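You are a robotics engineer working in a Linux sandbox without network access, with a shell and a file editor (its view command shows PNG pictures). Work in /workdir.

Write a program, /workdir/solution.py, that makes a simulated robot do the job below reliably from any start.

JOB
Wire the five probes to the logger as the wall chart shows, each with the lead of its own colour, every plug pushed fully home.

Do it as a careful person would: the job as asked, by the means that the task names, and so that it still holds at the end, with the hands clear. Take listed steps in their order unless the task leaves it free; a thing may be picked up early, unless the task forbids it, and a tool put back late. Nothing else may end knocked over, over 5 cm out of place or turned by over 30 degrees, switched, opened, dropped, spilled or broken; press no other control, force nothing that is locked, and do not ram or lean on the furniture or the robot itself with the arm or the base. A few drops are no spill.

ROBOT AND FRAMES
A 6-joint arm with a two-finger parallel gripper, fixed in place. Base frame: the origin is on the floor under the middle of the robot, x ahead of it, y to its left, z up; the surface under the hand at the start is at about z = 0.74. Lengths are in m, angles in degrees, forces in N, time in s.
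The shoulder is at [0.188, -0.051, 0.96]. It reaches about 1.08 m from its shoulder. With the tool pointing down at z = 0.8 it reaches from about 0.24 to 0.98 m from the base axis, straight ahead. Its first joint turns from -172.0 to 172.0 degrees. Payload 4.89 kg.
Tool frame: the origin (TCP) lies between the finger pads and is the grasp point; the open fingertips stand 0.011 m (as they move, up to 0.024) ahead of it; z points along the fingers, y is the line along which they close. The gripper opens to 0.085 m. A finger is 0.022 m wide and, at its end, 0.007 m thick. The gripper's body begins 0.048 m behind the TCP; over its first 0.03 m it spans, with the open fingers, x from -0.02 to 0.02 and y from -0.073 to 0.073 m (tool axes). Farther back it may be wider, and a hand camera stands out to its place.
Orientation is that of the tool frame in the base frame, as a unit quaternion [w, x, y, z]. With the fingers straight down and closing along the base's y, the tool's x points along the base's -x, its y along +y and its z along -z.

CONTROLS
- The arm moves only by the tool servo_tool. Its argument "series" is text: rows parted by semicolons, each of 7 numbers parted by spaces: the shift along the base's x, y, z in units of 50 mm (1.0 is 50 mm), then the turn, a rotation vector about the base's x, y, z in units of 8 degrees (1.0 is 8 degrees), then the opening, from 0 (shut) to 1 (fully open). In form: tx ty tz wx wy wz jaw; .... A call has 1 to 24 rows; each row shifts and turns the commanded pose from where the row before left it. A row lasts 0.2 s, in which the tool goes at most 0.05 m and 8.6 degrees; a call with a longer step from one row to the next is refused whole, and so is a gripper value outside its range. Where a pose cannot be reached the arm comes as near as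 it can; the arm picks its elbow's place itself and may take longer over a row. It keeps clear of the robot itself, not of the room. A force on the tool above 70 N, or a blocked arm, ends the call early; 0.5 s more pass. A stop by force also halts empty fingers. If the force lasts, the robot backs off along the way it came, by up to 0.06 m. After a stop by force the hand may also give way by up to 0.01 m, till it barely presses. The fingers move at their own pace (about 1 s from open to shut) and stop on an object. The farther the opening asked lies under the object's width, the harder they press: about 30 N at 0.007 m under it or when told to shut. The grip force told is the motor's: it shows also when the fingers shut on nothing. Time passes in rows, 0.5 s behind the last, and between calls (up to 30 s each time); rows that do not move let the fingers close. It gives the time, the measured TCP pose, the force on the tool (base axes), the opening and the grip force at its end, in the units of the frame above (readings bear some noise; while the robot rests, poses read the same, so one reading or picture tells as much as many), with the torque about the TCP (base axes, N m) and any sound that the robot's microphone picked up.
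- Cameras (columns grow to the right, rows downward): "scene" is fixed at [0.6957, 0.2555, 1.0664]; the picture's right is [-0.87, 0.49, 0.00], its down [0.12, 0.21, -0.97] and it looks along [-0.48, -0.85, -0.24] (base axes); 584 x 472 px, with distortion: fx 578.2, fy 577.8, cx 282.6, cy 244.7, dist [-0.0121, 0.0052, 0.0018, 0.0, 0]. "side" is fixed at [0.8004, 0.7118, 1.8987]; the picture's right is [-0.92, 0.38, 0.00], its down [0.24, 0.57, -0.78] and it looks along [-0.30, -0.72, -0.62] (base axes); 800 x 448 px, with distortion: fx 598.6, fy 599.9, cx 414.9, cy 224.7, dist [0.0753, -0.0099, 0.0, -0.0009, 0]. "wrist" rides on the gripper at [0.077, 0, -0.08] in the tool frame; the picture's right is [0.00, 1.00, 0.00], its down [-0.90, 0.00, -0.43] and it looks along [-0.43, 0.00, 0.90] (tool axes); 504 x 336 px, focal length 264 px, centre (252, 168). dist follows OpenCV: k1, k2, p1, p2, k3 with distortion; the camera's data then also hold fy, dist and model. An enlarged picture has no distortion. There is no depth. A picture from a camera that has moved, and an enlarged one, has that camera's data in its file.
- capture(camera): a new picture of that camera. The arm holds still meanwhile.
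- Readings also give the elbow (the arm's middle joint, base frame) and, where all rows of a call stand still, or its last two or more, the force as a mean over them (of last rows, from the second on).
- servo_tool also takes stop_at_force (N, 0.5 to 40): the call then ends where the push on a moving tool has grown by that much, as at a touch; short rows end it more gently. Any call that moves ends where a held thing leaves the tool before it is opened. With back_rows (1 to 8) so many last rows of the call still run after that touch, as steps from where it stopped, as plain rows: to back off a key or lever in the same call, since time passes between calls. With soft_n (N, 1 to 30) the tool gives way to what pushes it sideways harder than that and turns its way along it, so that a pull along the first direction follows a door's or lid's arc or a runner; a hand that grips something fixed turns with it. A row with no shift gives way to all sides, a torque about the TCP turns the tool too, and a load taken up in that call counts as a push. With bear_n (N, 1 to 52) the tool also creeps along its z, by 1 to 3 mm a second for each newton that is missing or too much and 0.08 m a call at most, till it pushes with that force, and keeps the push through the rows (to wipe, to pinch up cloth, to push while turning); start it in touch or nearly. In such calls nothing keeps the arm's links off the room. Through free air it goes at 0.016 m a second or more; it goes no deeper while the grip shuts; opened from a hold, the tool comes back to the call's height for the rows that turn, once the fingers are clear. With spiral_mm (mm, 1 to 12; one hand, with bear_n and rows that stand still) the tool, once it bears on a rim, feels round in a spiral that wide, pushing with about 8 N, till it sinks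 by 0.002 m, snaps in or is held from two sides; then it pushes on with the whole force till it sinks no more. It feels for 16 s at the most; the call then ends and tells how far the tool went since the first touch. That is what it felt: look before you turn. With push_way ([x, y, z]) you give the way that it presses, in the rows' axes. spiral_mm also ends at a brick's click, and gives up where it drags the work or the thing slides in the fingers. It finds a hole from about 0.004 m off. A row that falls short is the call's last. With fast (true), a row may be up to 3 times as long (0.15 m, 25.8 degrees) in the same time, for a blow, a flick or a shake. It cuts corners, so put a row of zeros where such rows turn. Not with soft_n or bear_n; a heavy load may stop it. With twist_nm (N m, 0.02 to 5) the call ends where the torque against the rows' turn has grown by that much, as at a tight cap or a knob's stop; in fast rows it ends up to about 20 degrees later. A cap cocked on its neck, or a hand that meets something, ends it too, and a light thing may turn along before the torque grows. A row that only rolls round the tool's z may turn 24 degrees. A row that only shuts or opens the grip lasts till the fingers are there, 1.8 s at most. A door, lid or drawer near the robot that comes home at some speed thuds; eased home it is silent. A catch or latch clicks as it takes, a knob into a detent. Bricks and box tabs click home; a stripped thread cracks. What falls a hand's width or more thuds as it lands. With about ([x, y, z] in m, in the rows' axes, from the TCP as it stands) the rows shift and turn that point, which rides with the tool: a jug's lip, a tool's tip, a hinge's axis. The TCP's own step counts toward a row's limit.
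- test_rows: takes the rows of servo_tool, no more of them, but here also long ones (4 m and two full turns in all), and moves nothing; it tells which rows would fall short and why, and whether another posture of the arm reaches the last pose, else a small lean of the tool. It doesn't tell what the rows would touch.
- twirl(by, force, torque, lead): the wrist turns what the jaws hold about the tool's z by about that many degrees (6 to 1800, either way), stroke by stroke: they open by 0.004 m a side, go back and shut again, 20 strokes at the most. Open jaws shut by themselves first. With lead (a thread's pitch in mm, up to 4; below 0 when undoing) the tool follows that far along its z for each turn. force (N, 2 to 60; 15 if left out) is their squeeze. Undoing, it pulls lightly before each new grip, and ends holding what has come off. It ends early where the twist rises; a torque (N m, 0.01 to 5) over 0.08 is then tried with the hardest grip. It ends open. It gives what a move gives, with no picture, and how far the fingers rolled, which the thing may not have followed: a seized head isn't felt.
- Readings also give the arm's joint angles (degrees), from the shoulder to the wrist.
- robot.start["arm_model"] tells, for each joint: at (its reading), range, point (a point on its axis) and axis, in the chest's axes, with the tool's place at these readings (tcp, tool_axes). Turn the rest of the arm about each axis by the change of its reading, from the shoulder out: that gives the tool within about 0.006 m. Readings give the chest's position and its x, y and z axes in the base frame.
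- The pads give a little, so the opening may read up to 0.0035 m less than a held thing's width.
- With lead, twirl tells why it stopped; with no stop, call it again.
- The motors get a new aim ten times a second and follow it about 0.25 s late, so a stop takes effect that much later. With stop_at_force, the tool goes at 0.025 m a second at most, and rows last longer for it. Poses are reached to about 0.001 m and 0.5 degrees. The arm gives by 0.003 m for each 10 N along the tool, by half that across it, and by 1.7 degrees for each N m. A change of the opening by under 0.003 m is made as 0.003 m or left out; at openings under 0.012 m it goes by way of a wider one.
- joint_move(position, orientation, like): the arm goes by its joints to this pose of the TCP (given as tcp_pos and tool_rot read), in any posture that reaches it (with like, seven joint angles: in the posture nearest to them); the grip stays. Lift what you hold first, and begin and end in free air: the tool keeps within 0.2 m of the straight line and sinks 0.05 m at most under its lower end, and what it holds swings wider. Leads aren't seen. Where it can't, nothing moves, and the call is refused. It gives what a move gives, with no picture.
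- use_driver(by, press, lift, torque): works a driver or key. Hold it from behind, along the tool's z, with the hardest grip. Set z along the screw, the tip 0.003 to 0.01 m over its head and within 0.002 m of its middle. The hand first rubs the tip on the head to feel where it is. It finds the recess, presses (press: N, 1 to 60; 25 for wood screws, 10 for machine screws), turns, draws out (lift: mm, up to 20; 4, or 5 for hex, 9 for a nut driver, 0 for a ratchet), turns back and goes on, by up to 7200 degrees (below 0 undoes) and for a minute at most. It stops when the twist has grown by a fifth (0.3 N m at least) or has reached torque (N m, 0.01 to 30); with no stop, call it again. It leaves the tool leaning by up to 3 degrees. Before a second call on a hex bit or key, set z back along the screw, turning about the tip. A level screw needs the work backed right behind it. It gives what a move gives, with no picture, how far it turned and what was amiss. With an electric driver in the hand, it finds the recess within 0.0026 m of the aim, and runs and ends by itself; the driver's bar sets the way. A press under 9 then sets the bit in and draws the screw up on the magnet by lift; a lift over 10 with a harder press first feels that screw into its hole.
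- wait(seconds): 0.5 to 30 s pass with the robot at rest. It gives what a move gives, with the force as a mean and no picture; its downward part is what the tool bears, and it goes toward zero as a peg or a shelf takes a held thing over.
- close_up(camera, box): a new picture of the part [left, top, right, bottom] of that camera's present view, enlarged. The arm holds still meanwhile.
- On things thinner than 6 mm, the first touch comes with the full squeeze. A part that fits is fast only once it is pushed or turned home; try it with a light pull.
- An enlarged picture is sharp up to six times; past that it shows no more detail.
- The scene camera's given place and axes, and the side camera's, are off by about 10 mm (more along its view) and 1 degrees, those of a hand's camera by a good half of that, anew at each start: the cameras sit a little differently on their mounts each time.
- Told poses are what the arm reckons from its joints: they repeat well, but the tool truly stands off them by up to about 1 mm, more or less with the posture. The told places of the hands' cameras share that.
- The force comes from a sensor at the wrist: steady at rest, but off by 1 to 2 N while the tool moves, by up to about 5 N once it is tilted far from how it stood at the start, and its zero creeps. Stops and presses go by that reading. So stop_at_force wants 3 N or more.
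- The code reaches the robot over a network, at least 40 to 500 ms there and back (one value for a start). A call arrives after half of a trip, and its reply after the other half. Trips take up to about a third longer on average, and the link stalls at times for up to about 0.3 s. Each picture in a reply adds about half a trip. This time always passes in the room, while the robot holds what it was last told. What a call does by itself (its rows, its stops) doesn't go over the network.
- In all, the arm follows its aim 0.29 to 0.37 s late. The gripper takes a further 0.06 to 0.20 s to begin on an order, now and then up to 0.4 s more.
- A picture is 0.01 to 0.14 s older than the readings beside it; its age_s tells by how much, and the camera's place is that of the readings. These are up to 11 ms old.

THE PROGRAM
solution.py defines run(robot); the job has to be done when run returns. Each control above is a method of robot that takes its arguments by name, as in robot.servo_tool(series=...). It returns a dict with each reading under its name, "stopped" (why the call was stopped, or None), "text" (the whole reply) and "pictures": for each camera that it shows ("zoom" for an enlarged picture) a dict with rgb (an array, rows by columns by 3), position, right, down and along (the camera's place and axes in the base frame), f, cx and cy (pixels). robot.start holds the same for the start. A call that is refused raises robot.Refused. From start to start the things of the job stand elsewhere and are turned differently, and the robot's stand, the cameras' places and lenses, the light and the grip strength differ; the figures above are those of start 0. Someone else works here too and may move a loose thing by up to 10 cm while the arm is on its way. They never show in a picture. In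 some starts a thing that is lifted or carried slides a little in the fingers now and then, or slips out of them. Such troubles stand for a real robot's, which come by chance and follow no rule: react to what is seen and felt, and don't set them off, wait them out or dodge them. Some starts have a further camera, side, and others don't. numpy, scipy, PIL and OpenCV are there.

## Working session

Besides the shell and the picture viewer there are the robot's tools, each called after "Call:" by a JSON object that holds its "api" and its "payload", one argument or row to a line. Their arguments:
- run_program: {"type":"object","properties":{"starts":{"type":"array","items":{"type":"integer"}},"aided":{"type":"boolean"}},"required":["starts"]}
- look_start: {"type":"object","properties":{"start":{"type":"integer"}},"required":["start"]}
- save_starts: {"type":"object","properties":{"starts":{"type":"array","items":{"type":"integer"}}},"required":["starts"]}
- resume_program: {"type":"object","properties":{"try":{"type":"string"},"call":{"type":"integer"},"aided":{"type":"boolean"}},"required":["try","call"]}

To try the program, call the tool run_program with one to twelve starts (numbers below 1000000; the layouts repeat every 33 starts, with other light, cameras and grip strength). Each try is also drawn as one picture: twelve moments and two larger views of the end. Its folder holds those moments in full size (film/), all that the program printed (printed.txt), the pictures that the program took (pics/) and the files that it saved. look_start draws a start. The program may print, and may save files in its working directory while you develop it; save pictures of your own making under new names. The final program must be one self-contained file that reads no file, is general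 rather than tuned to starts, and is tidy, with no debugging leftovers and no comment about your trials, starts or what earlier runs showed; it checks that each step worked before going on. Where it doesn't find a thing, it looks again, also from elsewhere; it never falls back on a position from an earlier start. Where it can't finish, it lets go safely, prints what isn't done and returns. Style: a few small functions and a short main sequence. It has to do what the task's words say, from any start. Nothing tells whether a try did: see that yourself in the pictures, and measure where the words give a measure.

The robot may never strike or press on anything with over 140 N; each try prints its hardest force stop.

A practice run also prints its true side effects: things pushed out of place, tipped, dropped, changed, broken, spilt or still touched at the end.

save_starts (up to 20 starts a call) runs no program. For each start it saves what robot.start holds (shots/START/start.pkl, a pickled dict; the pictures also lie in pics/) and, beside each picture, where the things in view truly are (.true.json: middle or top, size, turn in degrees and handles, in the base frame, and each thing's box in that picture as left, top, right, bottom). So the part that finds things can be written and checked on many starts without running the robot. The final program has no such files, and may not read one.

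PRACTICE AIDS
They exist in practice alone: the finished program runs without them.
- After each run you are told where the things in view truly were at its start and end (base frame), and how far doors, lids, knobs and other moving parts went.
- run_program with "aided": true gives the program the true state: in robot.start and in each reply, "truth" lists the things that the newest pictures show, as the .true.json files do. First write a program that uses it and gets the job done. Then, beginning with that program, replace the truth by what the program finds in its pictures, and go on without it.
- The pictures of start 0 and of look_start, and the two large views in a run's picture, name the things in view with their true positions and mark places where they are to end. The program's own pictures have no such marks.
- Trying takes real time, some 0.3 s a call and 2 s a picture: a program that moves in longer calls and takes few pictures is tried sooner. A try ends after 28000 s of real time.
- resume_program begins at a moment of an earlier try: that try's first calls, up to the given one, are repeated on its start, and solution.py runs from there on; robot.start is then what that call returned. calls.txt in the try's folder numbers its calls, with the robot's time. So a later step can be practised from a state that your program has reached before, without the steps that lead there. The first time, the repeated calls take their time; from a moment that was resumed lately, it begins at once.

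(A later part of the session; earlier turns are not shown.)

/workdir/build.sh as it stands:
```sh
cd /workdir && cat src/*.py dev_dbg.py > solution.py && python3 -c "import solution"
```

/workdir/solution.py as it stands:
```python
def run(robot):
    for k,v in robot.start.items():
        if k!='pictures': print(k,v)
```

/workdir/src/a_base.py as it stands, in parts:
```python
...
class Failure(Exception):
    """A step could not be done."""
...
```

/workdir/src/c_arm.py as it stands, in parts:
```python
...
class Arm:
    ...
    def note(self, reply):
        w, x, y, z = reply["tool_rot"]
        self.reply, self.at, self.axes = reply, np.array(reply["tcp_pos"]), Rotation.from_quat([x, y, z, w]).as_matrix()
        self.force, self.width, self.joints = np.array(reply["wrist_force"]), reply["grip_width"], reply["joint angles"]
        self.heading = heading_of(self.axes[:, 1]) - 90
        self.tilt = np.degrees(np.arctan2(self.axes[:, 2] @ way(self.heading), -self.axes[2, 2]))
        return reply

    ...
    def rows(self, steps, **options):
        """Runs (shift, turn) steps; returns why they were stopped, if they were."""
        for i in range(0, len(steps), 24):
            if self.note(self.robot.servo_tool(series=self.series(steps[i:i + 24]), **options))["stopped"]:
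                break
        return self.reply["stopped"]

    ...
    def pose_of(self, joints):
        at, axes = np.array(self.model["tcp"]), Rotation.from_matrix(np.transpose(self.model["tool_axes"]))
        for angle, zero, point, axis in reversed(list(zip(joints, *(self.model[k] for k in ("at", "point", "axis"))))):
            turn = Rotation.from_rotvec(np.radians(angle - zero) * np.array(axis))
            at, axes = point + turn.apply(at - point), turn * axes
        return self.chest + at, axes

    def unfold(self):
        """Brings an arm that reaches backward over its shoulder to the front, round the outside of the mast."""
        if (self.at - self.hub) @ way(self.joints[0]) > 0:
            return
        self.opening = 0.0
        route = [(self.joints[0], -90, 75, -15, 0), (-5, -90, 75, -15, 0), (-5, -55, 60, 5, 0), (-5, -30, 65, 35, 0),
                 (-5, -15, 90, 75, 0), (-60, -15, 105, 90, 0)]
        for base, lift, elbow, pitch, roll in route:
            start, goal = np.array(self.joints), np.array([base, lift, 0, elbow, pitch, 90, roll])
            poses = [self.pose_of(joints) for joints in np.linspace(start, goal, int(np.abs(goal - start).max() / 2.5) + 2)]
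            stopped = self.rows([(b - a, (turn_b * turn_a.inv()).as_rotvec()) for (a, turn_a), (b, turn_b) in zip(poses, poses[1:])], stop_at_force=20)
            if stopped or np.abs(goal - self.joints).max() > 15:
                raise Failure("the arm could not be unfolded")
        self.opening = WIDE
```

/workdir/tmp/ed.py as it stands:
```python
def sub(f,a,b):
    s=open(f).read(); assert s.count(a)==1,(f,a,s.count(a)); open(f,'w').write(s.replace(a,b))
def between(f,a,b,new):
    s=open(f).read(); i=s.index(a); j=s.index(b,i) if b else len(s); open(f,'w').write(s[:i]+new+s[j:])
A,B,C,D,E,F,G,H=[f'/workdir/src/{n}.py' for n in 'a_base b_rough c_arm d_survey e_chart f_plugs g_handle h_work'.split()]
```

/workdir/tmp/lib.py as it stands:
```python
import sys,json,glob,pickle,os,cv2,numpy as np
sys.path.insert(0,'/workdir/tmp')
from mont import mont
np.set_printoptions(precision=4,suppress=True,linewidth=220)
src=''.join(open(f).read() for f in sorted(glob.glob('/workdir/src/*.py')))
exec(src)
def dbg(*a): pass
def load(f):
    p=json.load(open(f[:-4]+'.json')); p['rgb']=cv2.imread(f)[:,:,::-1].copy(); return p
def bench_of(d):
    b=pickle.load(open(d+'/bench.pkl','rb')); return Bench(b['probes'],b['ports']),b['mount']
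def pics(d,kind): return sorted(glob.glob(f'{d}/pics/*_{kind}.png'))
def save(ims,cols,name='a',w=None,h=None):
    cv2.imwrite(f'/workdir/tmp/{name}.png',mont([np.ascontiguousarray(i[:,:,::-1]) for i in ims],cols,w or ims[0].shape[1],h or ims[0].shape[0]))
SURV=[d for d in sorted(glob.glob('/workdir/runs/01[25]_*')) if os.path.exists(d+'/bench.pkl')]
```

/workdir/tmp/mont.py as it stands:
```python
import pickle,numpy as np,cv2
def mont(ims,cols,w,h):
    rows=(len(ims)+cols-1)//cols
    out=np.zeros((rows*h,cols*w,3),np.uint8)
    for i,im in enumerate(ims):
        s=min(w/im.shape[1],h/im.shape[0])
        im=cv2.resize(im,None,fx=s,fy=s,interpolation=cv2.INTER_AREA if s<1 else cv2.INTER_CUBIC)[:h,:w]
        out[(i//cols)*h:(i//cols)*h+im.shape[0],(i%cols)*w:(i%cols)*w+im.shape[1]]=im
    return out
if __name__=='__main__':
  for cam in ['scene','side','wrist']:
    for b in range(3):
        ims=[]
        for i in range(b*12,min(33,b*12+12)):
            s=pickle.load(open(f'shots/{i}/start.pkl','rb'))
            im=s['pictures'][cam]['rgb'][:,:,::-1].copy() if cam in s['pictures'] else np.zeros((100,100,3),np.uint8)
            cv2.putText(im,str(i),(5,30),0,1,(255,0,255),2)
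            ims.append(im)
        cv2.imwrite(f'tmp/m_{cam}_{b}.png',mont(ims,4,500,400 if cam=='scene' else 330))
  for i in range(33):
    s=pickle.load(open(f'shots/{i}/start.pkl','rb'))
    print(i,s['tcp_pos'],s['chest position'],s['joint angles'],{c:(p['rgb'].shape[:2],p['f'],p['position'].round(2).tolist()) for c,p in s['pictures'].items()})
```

Call:
{"api": "resume_program", "payload": {
  "try": "037_start53",
  "call": 6
}}

```text
start 53: the program ran to its end; ended at 65 s after 0 calls; force stops 0; side effects: none; picture: runs/039_start53/film.png
truly, at the start (base frame, m): red lead middle [0.164, -0.64, 0.746]; red plug middle [0.046, -0.751, 0.746], turned 96.0 degrees; red plug middle [0.052, -0.691, 0.746], turned -145.0 degrees; yellow lead middle [0.133, -0.666, 0.743]; yellow plug middle [0.151, -0.5, 0.746], turned 56.0 degrees; yellow plug middle [0.18, -0.553, 0.746], turned 82.0 degrees; blue lead middle [0.347, -0.464, 0.743]; blue plug middle [0.311, -0.303, 0.746], turned -96.0 degrees; blue plug middle [0.357, -0.34, 0.746], turned 94.0 degrees; green lead middle [0.06, -0.859, 0.743]; green plug middle [-0.085, -0.786, 0.746], turned 166.0 degrees; green plug middle [-0.028, -0.768, 0.746], turned 136.0 degrees; white lead middle [0.301, -0.488, 0.744]; white plug middle [0.415, -0.366, 0.747], turned -142.0 degrees; white plug middle [0.406, -0.428, 0.747], turned -138.0 degrees
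truly, at the end (base frame, m): red lead middle [0.164, -0.64, 0.746]; red plug middle [0.046, -0.751, 0.746], turned 96.0 degrees; red plug middle [0.052, -0.691, 0.746], turned -145.0 degrees; yellow lead middle [0.133, -0.666, 0.743]; yellow plug middle [0.151, -0.5, 0.746], turned 56.0 degrees; yellow plug middle [0.18, -0.553, 0.746], turned 82.0 degrees; blue lead middle [0.347, -0.464, 0.743]; blue plug middle [0.311, -0.303, 0.746], turned -96.0 degrees; blue plug middle [0.357, -0.34, 0.746], turned 94.0 degrees; green lead middle [0.06, -0.859, 0.743]; green plug middle [-0.085, -0.786, 0.746], turned 166.0 degrees; green plug middle [-0.028, -0.768, 0.746], turned 136.0 degrees; white lead middle [0.301, -0.488, 0.744]; white plug middle [0.415, -0.366, 0.747], turned -142.0 degrees; white plug middle [0.406, -0.428, 0.747], turned -138.0 degrees
stopped None
text time_s: 64.9
tcp_pos: [0.1837, 0.1244, 1.4072]
tool_rot: [-0.001, 0.043, 0.999, 0.002]
wrist_force: [-1.0, -0.1, -0.6]
moment: [0.01, -0.14, -0.01]
grip_width: 0.0
gripper_force: 35.8
joint angles: [-85.0, -43.8, 0.0, 56.0, 11.9, 90.0, -80.1]
elbow: [0.0409, 0.294, 1.267]
joints allow a turn about the tool's z of: [170.0, -170.0]
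chest position: [0.0001, 0.0001, 0.9601]
chest axes: [[1.0, 0.0, -0.0001], [0.0, 1.0, 0.0], [0.0001, 0.0, 1.0]]
time_s 64.9
tcp_pos [0.1837, 0.1244, 1.4072]
tool_rot [-0.001, 0.043, 0.999, 0.002]
wrist_force [-1.0, -0.1, -0.6]
moment [0.01, -0.14, -0.01]
grip_width 0.0
gripper_force 35.8
joint angles [-85.0, -43.8, 0.0, 56.0, 11.9, 90.0, -80.1]
elbow [0.0409, 0.294, 1.267]
joints allow a turn about the tool's z of [170.0, -170.0]
chest position [0.0001, 0.0001, 0.9601]
chest axes [[1.0, 0.0, -0.0001], [0.0, 1.0, 0.0], [0.0001, 0.0, 1.0]]
arm_model {'at': [80.44, -88.84, 0.0, 79.16, -9.66, 90.05, 80.46], 'range': [[-170.0, 170.0], [-95.0, 112.0], [0.0, 0.0], [2.0, 164.0], [-66.0, 273.0], [-170.0, 170.0], [-175.0, 175.0]], 'point': [[0.06, 0.0, 0.0], [-0.0761, 0.0229, 0.0], [-0.0761, 0.0229, 0.0], [-0.0175, -0.4178, 0.0086], [-0.0284, -0.4828, 0.395], [-0.1537, -0.4617, 0.395], [-0.137, -0.3631, 0.2951]], 'axis': [[0.0, 0.0, 1.0], [-0.9861, 0.1661, 0.0], [0.0, 0.0, 0.0], [-0.9861, 0.1661, 0.0], [0.9861, -0.1661, 0.0], [-0.1661, -0.9861, -0.0004], [0.0009, 0.0002, -1.0]], 'slides': [False, False, False, False, False, False, False], 'tcp': [-0.1368, -0.3631, 0.153], 'tool_axes': [[-1.0, 0.0003, -0.0009], [0.0003, 1.0, 0.0002], [0.0009, 0.0002, -1.0]]}
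```

```bash
cd /workdir; cat > tmp/main_unf.py <<'E'
def run(robot):
    arm = Arm(robot)
    print(arm.joints, arm.at)
    arm.opening = 0.0
    goal = [-5, -30, 0, 65, 35, 90, 0]
    at, axes = arm.pose_of(goal)
    r = arm.note(robot.joint_move(position=at.tolist(), orientation=np.roll(axes.as_quat(), 1).tolist(), like=goal))
    print(r['text'])
E
cat src/*.py dev_dbg.py tmp/main_unf.py > solution.py
```

```text
(no output)
```

Call:
{"api": "resume_program", "payload": {
  "try": "037_start53",
  "call": 5
}}

```text
start 53: the program ran to its end; ended at 52 s after 1 calls; force stops 0; side effects: none; picture: runs/040_start53/film.png
truly, at the start (base frame, m): red lead middle [0.164, -0.64, 0.746]; red plug middle [0.046, -0.751, 0.746], turned 96.0 degrees; red plug middle [0.052, -0.691, 0.746], turned -145.0 degrees; yellow lead middle [0.133, -0.666, 0.743]; yellow plug middle [0.151, -0.5, 0.746], turned 56.0 degrees; yellow plug middle [0.18, -0.553, 0.746], turned 82.0 degrees; blue lead middle [0.347, -0.464, 0.743]; blue plug middle [0.311, -0.303, 0.746], turned -96.0 degrees; blue plug middle [0.357, -0.34, 0.746], turned 94.0 degrees; green lead middle [0.06, -0.859, 0.743]; green plug middle [-0.085, -0.786, 0.746], turned 166.0 degrees; green plug middle [-0.028, -0.768, 0.746], turned 136.0 degrees; white lead middle [0.301, -0.488, 0.744]; white plug middle [0.415, -0.366, 0.747], turned -142.0 degrees; white plug middle [0.406, -0.428, 0.747], turned -138.0 degrees
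truly, at the end (base frame, m): red lead middle [0.164, -0.64, 0.746]; red plug middle [0.046, -0.751, 0.746], turned 96.0 degrees; red plug middle [0.052, -0.691, 0.746], turned -145.0 degrees; yellow lead middle [0.133, -0.666, 0.743]; yellow plug middle [0.151, -0.5, 0.746], turned 56.0 degrees; yellow plug middle [0.18, -0.553, 0.746], turned 82.0 degrees; blue lead middle [0.347, -0.464, 0.743]; blue plug middle [0.311, -0.303, 0.746], turned -96.0 degrees; blue plug middle [0.357, -0.34, 0.746], turned 94.0 degrees; green lead middle [0.06, -0.859, 0.743]; green plug middle [-0.085, -0.786, 0.746], turned 166.0 degrees; green plug middle [-0.028, -0.768, 0.746], turned 136.0 degrees; white lead middle [0.301, -0.488, 0.744]; white plug middle [0.415, -0.366, 0.747], turned -142.0 degrees; white plug middle [0.406, -0.428, 0.747], turned -138.0 degrees
[-5.2, -55.0, 0.0, 59.9, 4.8, 90.1, -0.3] [-0.1419  0.1527  1.352 ]
time_s: 52.2
tcp_pos: [0.184, 0.1242, 1.4076]
tool_rot: [-0.004, 0.044, 0.999, -0.001]
wrist_force: [0.0, -0.5, -0.8]
moment: [0.07, -0.02, -0.03]
grip_width: 0.0
gripper_force: 35.3
joint angles: [-4.6, -29.6, 0.0, 64.7, 34.7, 90.1, 0.5]
elbow: [-0.149, 0.0239, 1.3291]
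chest position: [0.0001, 0.0001, 0.9601]
chest axes: [[1.0, -0.0001, 0.0], [0.0001, 1.0, 0.0], [0.0, 0.0, 1.0]]
```

```bash
cd /workdir; python3 - <<'E'
exec(open('tmp/ed.py').read())
s=open(C).read()
i=s.index('    def unfold(self):')
s=s[:i]+'''    def folded(self, joints):
        return (self.pose_of(joints)[0] - self.hub) @ way(joints[0]) < 0

    def unfold(self):
        """Brings an arm that reaches backward to the front, round the mast; only a joint move takes it over its shoulder."""
        if not self.folded(self.joints):
            return
        self.opening = 0.0
        route = [(self.joints[0], -90, 75, -15), (-5, -90, 75, -15), (-5, -55, 60, 5), (-5, -30, 65, 35), (-5, -15, 90, 75), (-60, -15, 105, 90)]
        for base, lift, elbow, pitch in route:
            start, goal = np.array(self.joints), np.array([base, lift, 0, elbow, pitch, 90, 0])
            poses = [self.pose_of(joints) for joints in np.linspace(start, goal, int(np.abs(goal - start).max() / 2.5) + 2)]
            if self.folded(start) and not self.folded(goal):
                at, axes = poses[-1]
                self.note(self.robot.joint_move(position=at.tolist(), orientation=np.roll(axes.as_quat(), 1).tolist(), like=goal.tolist()))
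            else:
                self.rows([(b - a, (turn_b * turn_a.inv()).as_rotvec()) for (a, turn_a), (b, turn_b) in zip(poses, poses[1:])], stop_at_force=20)
            if self.reply["stopped"] or np.abs(goal - self.joints).max() > 15:
                raise Failure("the arm could not be unfolded")
        self.opening = WIDE
'''
open(C,'w').write(s)
E
sh build.sh; python3 tmp/show.py runs/037_start35 | cut -c1-330 | head -70
```

```text
0 SCAN 32  | PICK None None | PICK None None | PICK y~(0.051 -0.064 -70 s0.80 c0.01) 20 | closer [y~(0.052 -0.064 -70 s0.78 c0.07)] | grip 46 0.0077 [-0.5 1.3 8.1] 0.8
1 SCAN 59  | PICK None None | PICK None None | PICK y~(0.145 -0.056 85 s0.78 c0.14) 0 | closer [y~(0.143 -0.054 90 s0.82 c0.18)] | !move 71 r3F [-0.000 -0.000 0.004] [1.1 0.4 2.2] | grip 73 0.0 [-0.2 0.6 1.2] 4.1
2 SCAN 86  | PICK None None | PICK None None | PICK y~(0.050 -0.065 -75 s0.76 c0.02) 20 | closer [y~(0.051 -0.064 -70 s0.81 c0.03)] | grip 102 0.0077 [-1.2 1.3 7.8] 1.0
4 SCAN 206  | PICK w(0.320 -0.203 -115 s0.94) 0 | closer [w(0.318 -0.205 -115 s0.97)] | grip 221 0.0133 [0.2 -0.7 1.] -0.4 | spiral 2 [-1.2 12.2 -0.7] sank None | push True -10.7 [-2.2 -2.6 0.2] -1.5 | !move 249 r2F [0.000 -0.000 -0.010] [-0.6 -0.2 1.1]
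11 SCAN 684  | PICK None None
12 SCAN 691  | PICK None None
13 SCAN 698  | PICK None None
14 SCAN 705  | PICK None None | PICK None None | PICK None None
15 SCAN 712  | PICK None None
16 SCAN 720  | PICK None None | PICK None None
17 SCAN 728  | PICK None None
18 SCAN 736  | PICK None None
19 SCAN 744  | PICK None None | PICK None None
20 SCAN 753  | PICK None None
21 SCAN 760  | PICK None None | PICK None None | PICK None None
22 SCAN 768  | PICK None None | PICK None None | PICK None None
23 SCAN 776  | PICK None None
24 SCAN 783  | PICK None None
25 SCAN 790  | PICK None None
26 SCAN 797  | PICK None None
27 SCAN 804  | PICK None None | PICK None None
28 SCAN 812  | PICK None None
29 SCAN 820  | PICK None None | PICK None None | PICK None None
30 SCAN 828  | PICK None None
31 SCAN 836  | PICK None None | PICK None None
32 SCAN 844  | PICK None None
33 SCAN 852  | PICK None None
34 SCAN 860  | PICK None None | PICK None None
35 SCAN 868  | PICK None None
36 SCAN 875  | PICK None None
37 SCAN 882  | PICK None None | PICK None None
38 SCAN 890  | PICK None None
39 SCAN 897  | PICK None None | PICK None None | PICK None None
OK 3:w 5:r 6:r 7:b 8:b 9:g 10:g
outs 8 -0.8 -0.6 0.95 []
Not done: the yellow probe, port 4
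```

View /workdir/runs/037_start35/film.png

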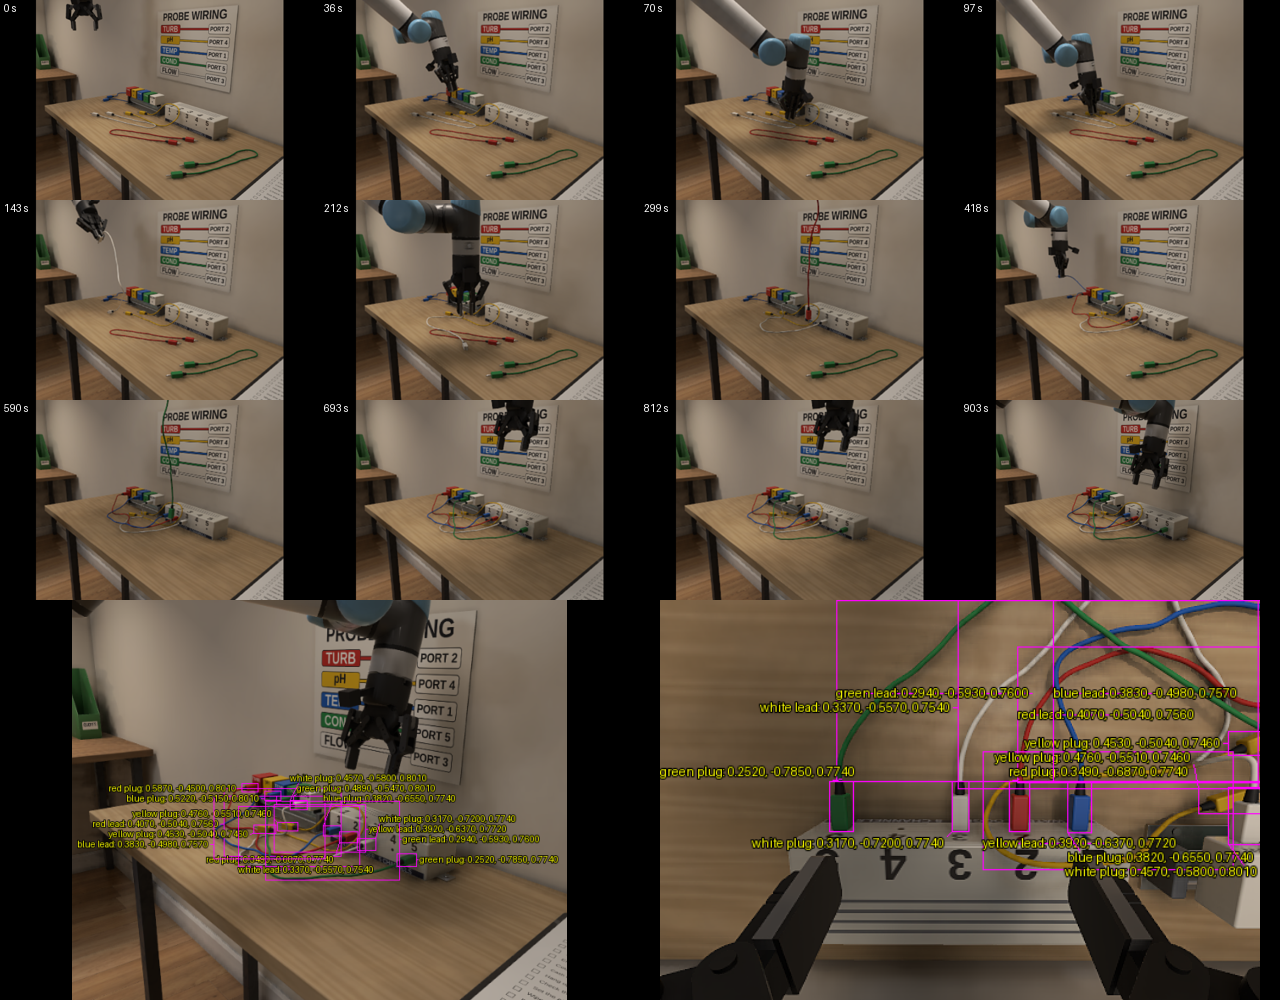

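```bash
cd /workdir; head -40 runs/037_start35/dbg.txt | cut -c1-400; ls runs/037_start35/pics | head -60 | tr '\n' ' '; cat tmp/hovers.py tmp/scanpics.py tmp/m.py
```

```text
SCAN 32 ['r(0.347 -0.118 -58 s0.89)', 'r(0.366 -0.060 -58 s0.90)', 'y(0.025 -0.073 108 s0.80 c0.01)', 'y(0.054 -0.018 103 s0.71 c0.14)', 'b(-0.225 -0.045 -178 s0.90)', 'b(-0.267 -0.000 180 s0.88)', 'g(0.489 -0.235 152 s0.92)', 'g(0.475 -0.175 152 s0.89)', 'w(-0.021 -0.137 109 s0.92)', 'w(-0.049 -0.190 109 s0.91)']
PICK None None
PICK None None
PICK y~(0.051 -0.064 -70 s0.80 c0.01) 20
  closer ['y~(0.052 -0.064 -70 s0.78 c0.07)']
  grip 46 0.0077 [-0.5  1.3  8.1] 0.8
SCAN 59 ['r(0.347 -0.118 -58 s0.88)', 'r(0.366 -0.060 -57 s0.90)', 'y(0.025 -0.073 108 s0.78 c0.01)', 'y(0.054 -0.020 108 s0.71 c0.06)', 'b(-0.226 -0.044 -180 s0.92)', 'b(-0.268 0.000 -179 s0.88)', 'g(0.489 -0.234 152 s0.92)', 'g(0.475 -0.175 152 s0.89)', 'w(-0.050 -0.191 111 s0.92)', 'w(-0.021 -0.137 109 s0.92)']
PICK None None
PICK None None
PICK y~(0.145 -0.056 85 s0.78 c0.14) 0
  closer ['y~(0.143 -0.054 90 s0.82 c0.18)']
   !move 71 stopped in row 3: the force on the tool changed by as much as was aske [-0.0003 -0.0007  0.0044] [1.1 0.4 2.2]
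  grip 73 0.0 [-0.2  0.6  1.2] 4.1
SCAN 86 ['r(0.347 -0.118 -58 s0.89)', 'r(0.366 -0.060 -57 s0.90)', 'y(0.025 -0.073 108 s0.79 c0.01)', 'y(0.055 -0.021 110 s0.72 c0.20)', 'b(-0.225 -0.044 -179 s0.90)', 'b(-0.267 0.000 180 s0.87)', 'g(0.489 -0.235 153 s0.92)', 'g(0.475 -0.176 153 s0.88)', 'w(-0.050 -0.190 110 s0.92)', 'w(-0.021 -0.136 115 s0.90)']
PICK None None
PICK None None
PICK y~(0.050 -0.065 -75 s0.76 c0.02) 20
  closer ['y~(0.051 -0.064 -70 s0.81 c0.03)']
  grip 102 0.0077 [-1.2  1.3  7.8] 1.0
SCAN 114 ['r(0.347 -0.118 -58 s0.89)', 'r(0.366 -0.060 -57 s0.90)', 'y(0.025 -0.073 108 s0.79 c0.01)', 'y(0.055 -0.020 110 s0.71 c0.08)', 'b(-0.226 -0.044 -179 s0.92)', 'b(-0.268 0.000 180 s0.86 c0.01)', 'g(0.489 -0.235 153 s0.92)', 'g(0.475 -0.175 152 s0.88)', 'w(-0.050 -0.190 110 s0.92)', 'w(-0.021 -0.136 114 s0.90)']
PICK w(-0.050 -0.190 110 s0.92) 0
  closer ['w(-0.051 -0.192 111 s0.97)']
  grip 130 0.0133 [-0.4 -0.2  0.1] -0.5
  hoist [ 0.32 -0.22  0.  ]
  spiral 2 [-0.875  11.4098 -0.6733]  it sank and bears again, or is held from t None
   !move 194 stopped in row 17: the force on the tool changed by as much as was ask [-0.0109  0.0117 -0.001 ] [-3.1  3.   3.2]
  push True -10.7 [ 0.0742 -4.3133  3.2   ] -1.5
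SCAN 206 ['r(0.348 -0.118 -58 s0.90)', 'r(0.366 -0.060 -57 s0.91)', 'y(0.024 -0.073 109 s0.78 c0.01)', 'y(0.054 -0.020 110 s0.71 c0.10)', 'b(-0.226 -0.044 180 s0.91)', 'b(-0.267 -0.000 -180 s0.86)', 'g(0.489 -0.235 153 s0.92)', 'g(0.475 -0.175 152 s0.89)', 'w(0.320 -0.203 -115 s0.94)']
PICK w(0.320 -0.203 -115 s0.94) 0
  closer ['w(0.318 -0.205 -115 s0.97)']
  grip 221 0.0133 [ 0.2 -0.7  1. ] -0.4
  spiral 2 [-1.2708 12.2629 -0.7798]  it sank and bears again, or is held from t None
   !move 246 stopped in row 16: the force on the tool changed by as much as was ask [-0.0124  0.0124 -0.0011] [-0.3  3.5  0.2]
  push True -10.7 [-2.2606 -2.6888  0.2   ] -1.5
   !move 249 stopped in row 2: the force on the tool changed by as much as was aske [ 0.0002 -0.0004 -0.0108] [-0.6 -0.2  1.1]
SCAN 258 ['r(0.347 -0.118 -58 s0.89)', 'r(0.366 -0.060 -57 s0.90)', 'y(0.025 -0.073 111 s0.80 c0.01)', 'y(0.054 -0.019 107 s0.70 c0.07)', 'b(-0.226 -0.044 -179 s0.90)', 'b(-0.268 0.000 180 s0.86 c0.01)', 'g(0.489 -0.235 152 s0.92)', 'g(0.475 -0.175 152 s0.88)']
PICK r(0.347 -0.118 -58 s0.89) 0
  closer ['r(0.349 -0.118 -60 s0.95 c0.02)']
  grip 274 0.0128 [ 0.4 -0.6 -0.1] 0.0
  hoist [ 0.24 -0.2   0.  ]
000_scene.json 000_scene.png 000_side.json 000_side.png 000_wrist.json 000_wrist.png 003_wrist.json 003_wrist.png 006_zoom.json 006_zoom.png 008_zoom.json 008_zoom.png 010_zoom.json 010_zoom.png 013_zoom.json 013_zoom.png 015_zoom.json 015_zoom.png 017_zoom.json 017_zoom.png 020_zoom.json 020_zoom.png 022_zoom.json 022_zoom.png 025_zoom.json 025_zoom.png 026_zoom.json 026_zoom.png 027_zoom.json 027_zoom.png 028_zoom.json 028_zoom.png 029_zoom.json 029_zoom.png 031_wrist.json 031_wrist.png 034_wrist.json 034_wrist.png 036_wrist.json 036_wrist.png 041_wrist.json 041_wrist.png 057_wrist.json 057_wrist.png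 059_wrist.json 059_wrist.png 062_wrist.json 062_wrist.png 066_wrist.json 066_wrist.png 080_wrist.json 080_wrist.png 083_wrist.json 083_wrist.png 085_wrist.json 085_wrist.png 090_wrist.json 090_wrist.png 106_wrist.json 106_wrist.png # hovers.py run k... : k-th low wrist pictures (hover looks)
from lib import *
d='/workdir/runs/'+sys.argv[1]; b,m=bench_of(d)
fs=[]; cyc=-1; n=0
for f in pics(d,'wrist')[1:]:
    z=json.load(open(f[:-4]+'.json'))['position'][2]
    if abs(z-1.134)<0.006: n+=1; cyc=(n-1)//3
    elif z<0.98 and cyc>=0: fs.append((cyc,f))
ims=[]
for c,f in fs:
    if len(sys.argv)<=2 or str(c) in sys.argv[2:]:
        im=load(f)['rgb']; im=np.ascontiguousarray(np.clip(im*(130/np.median(im.max(2))),0,255).astype(np.uint8)[20:260,92:412])
        im=cv2.resize(im,None,fx=1.5,fy=1.5,interpolation=cv2.INTER_CUBIC)
        cv2.putText(im,str(c),(3,14),0,0.6,(255,0,255),2); ims.append(im)
save(ims,4)
# scanpics.py run stop cycles... : scan pictures (rectified) nearest a stop
from lib import *
d='/workdir/runs/'+sys.argv[1]; b,m=bench_of(d)
fs=[f for f in pics(d,'wrist') if abs(json.load(open(f[:-4]+".json"))["position"][2]-1.134)<0.006]
ims=[]
for a in sys.argv[2:]:
    k,st=a.split(':') if ':' in a else (a,1)
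    g=sorted(fs[3*int(k):3*int(k)+3],key=lambda f:b.local(np.array(json.load(open(f[:-4]+'.json'))['position']))[0])
    im=np.ascontiguousarray(load(g[int(st)])['rgb'][::-1,::-1]); im=np.clip(im*(130/np.median(im.max(2))),0,255).astype(np.uint8)
    cv2.putText(im,a,(3,330),0,0.5,(255,0,255),1); ims.append(im)
save(ims,3)
import sys,cv2,glob
sys.path.insert(0,'/workdir/tmp')
from mont import mont
# usage: m.py out cols w h files...
out,cols,w,h=sys.argv[1],int(sys.argv[2]),int(sys.argv[3]),int(sys.argv[4])
ims=[]
for f in sys.argv[5:]:
    im=cv2.imread(f)
    cv2.putText(im,f.split('/')[-1][:-4],(3,14),0,0.5,(255,0,255),1)
    ims.append(im)
cv2.imwrite(out,mont(ims,cols,w,h))
```

```bash
cd /workdir; P=runs/037_start35/pics; python3 tmp/m.py tmp/a.png 2 756 504 $P/034_wrist.png $P/041_wrist.png $P/066_wrist.png $P/013_zoom.png $P/015_zoom.png $P/003_wrist.png
```

```text
(no output)
```

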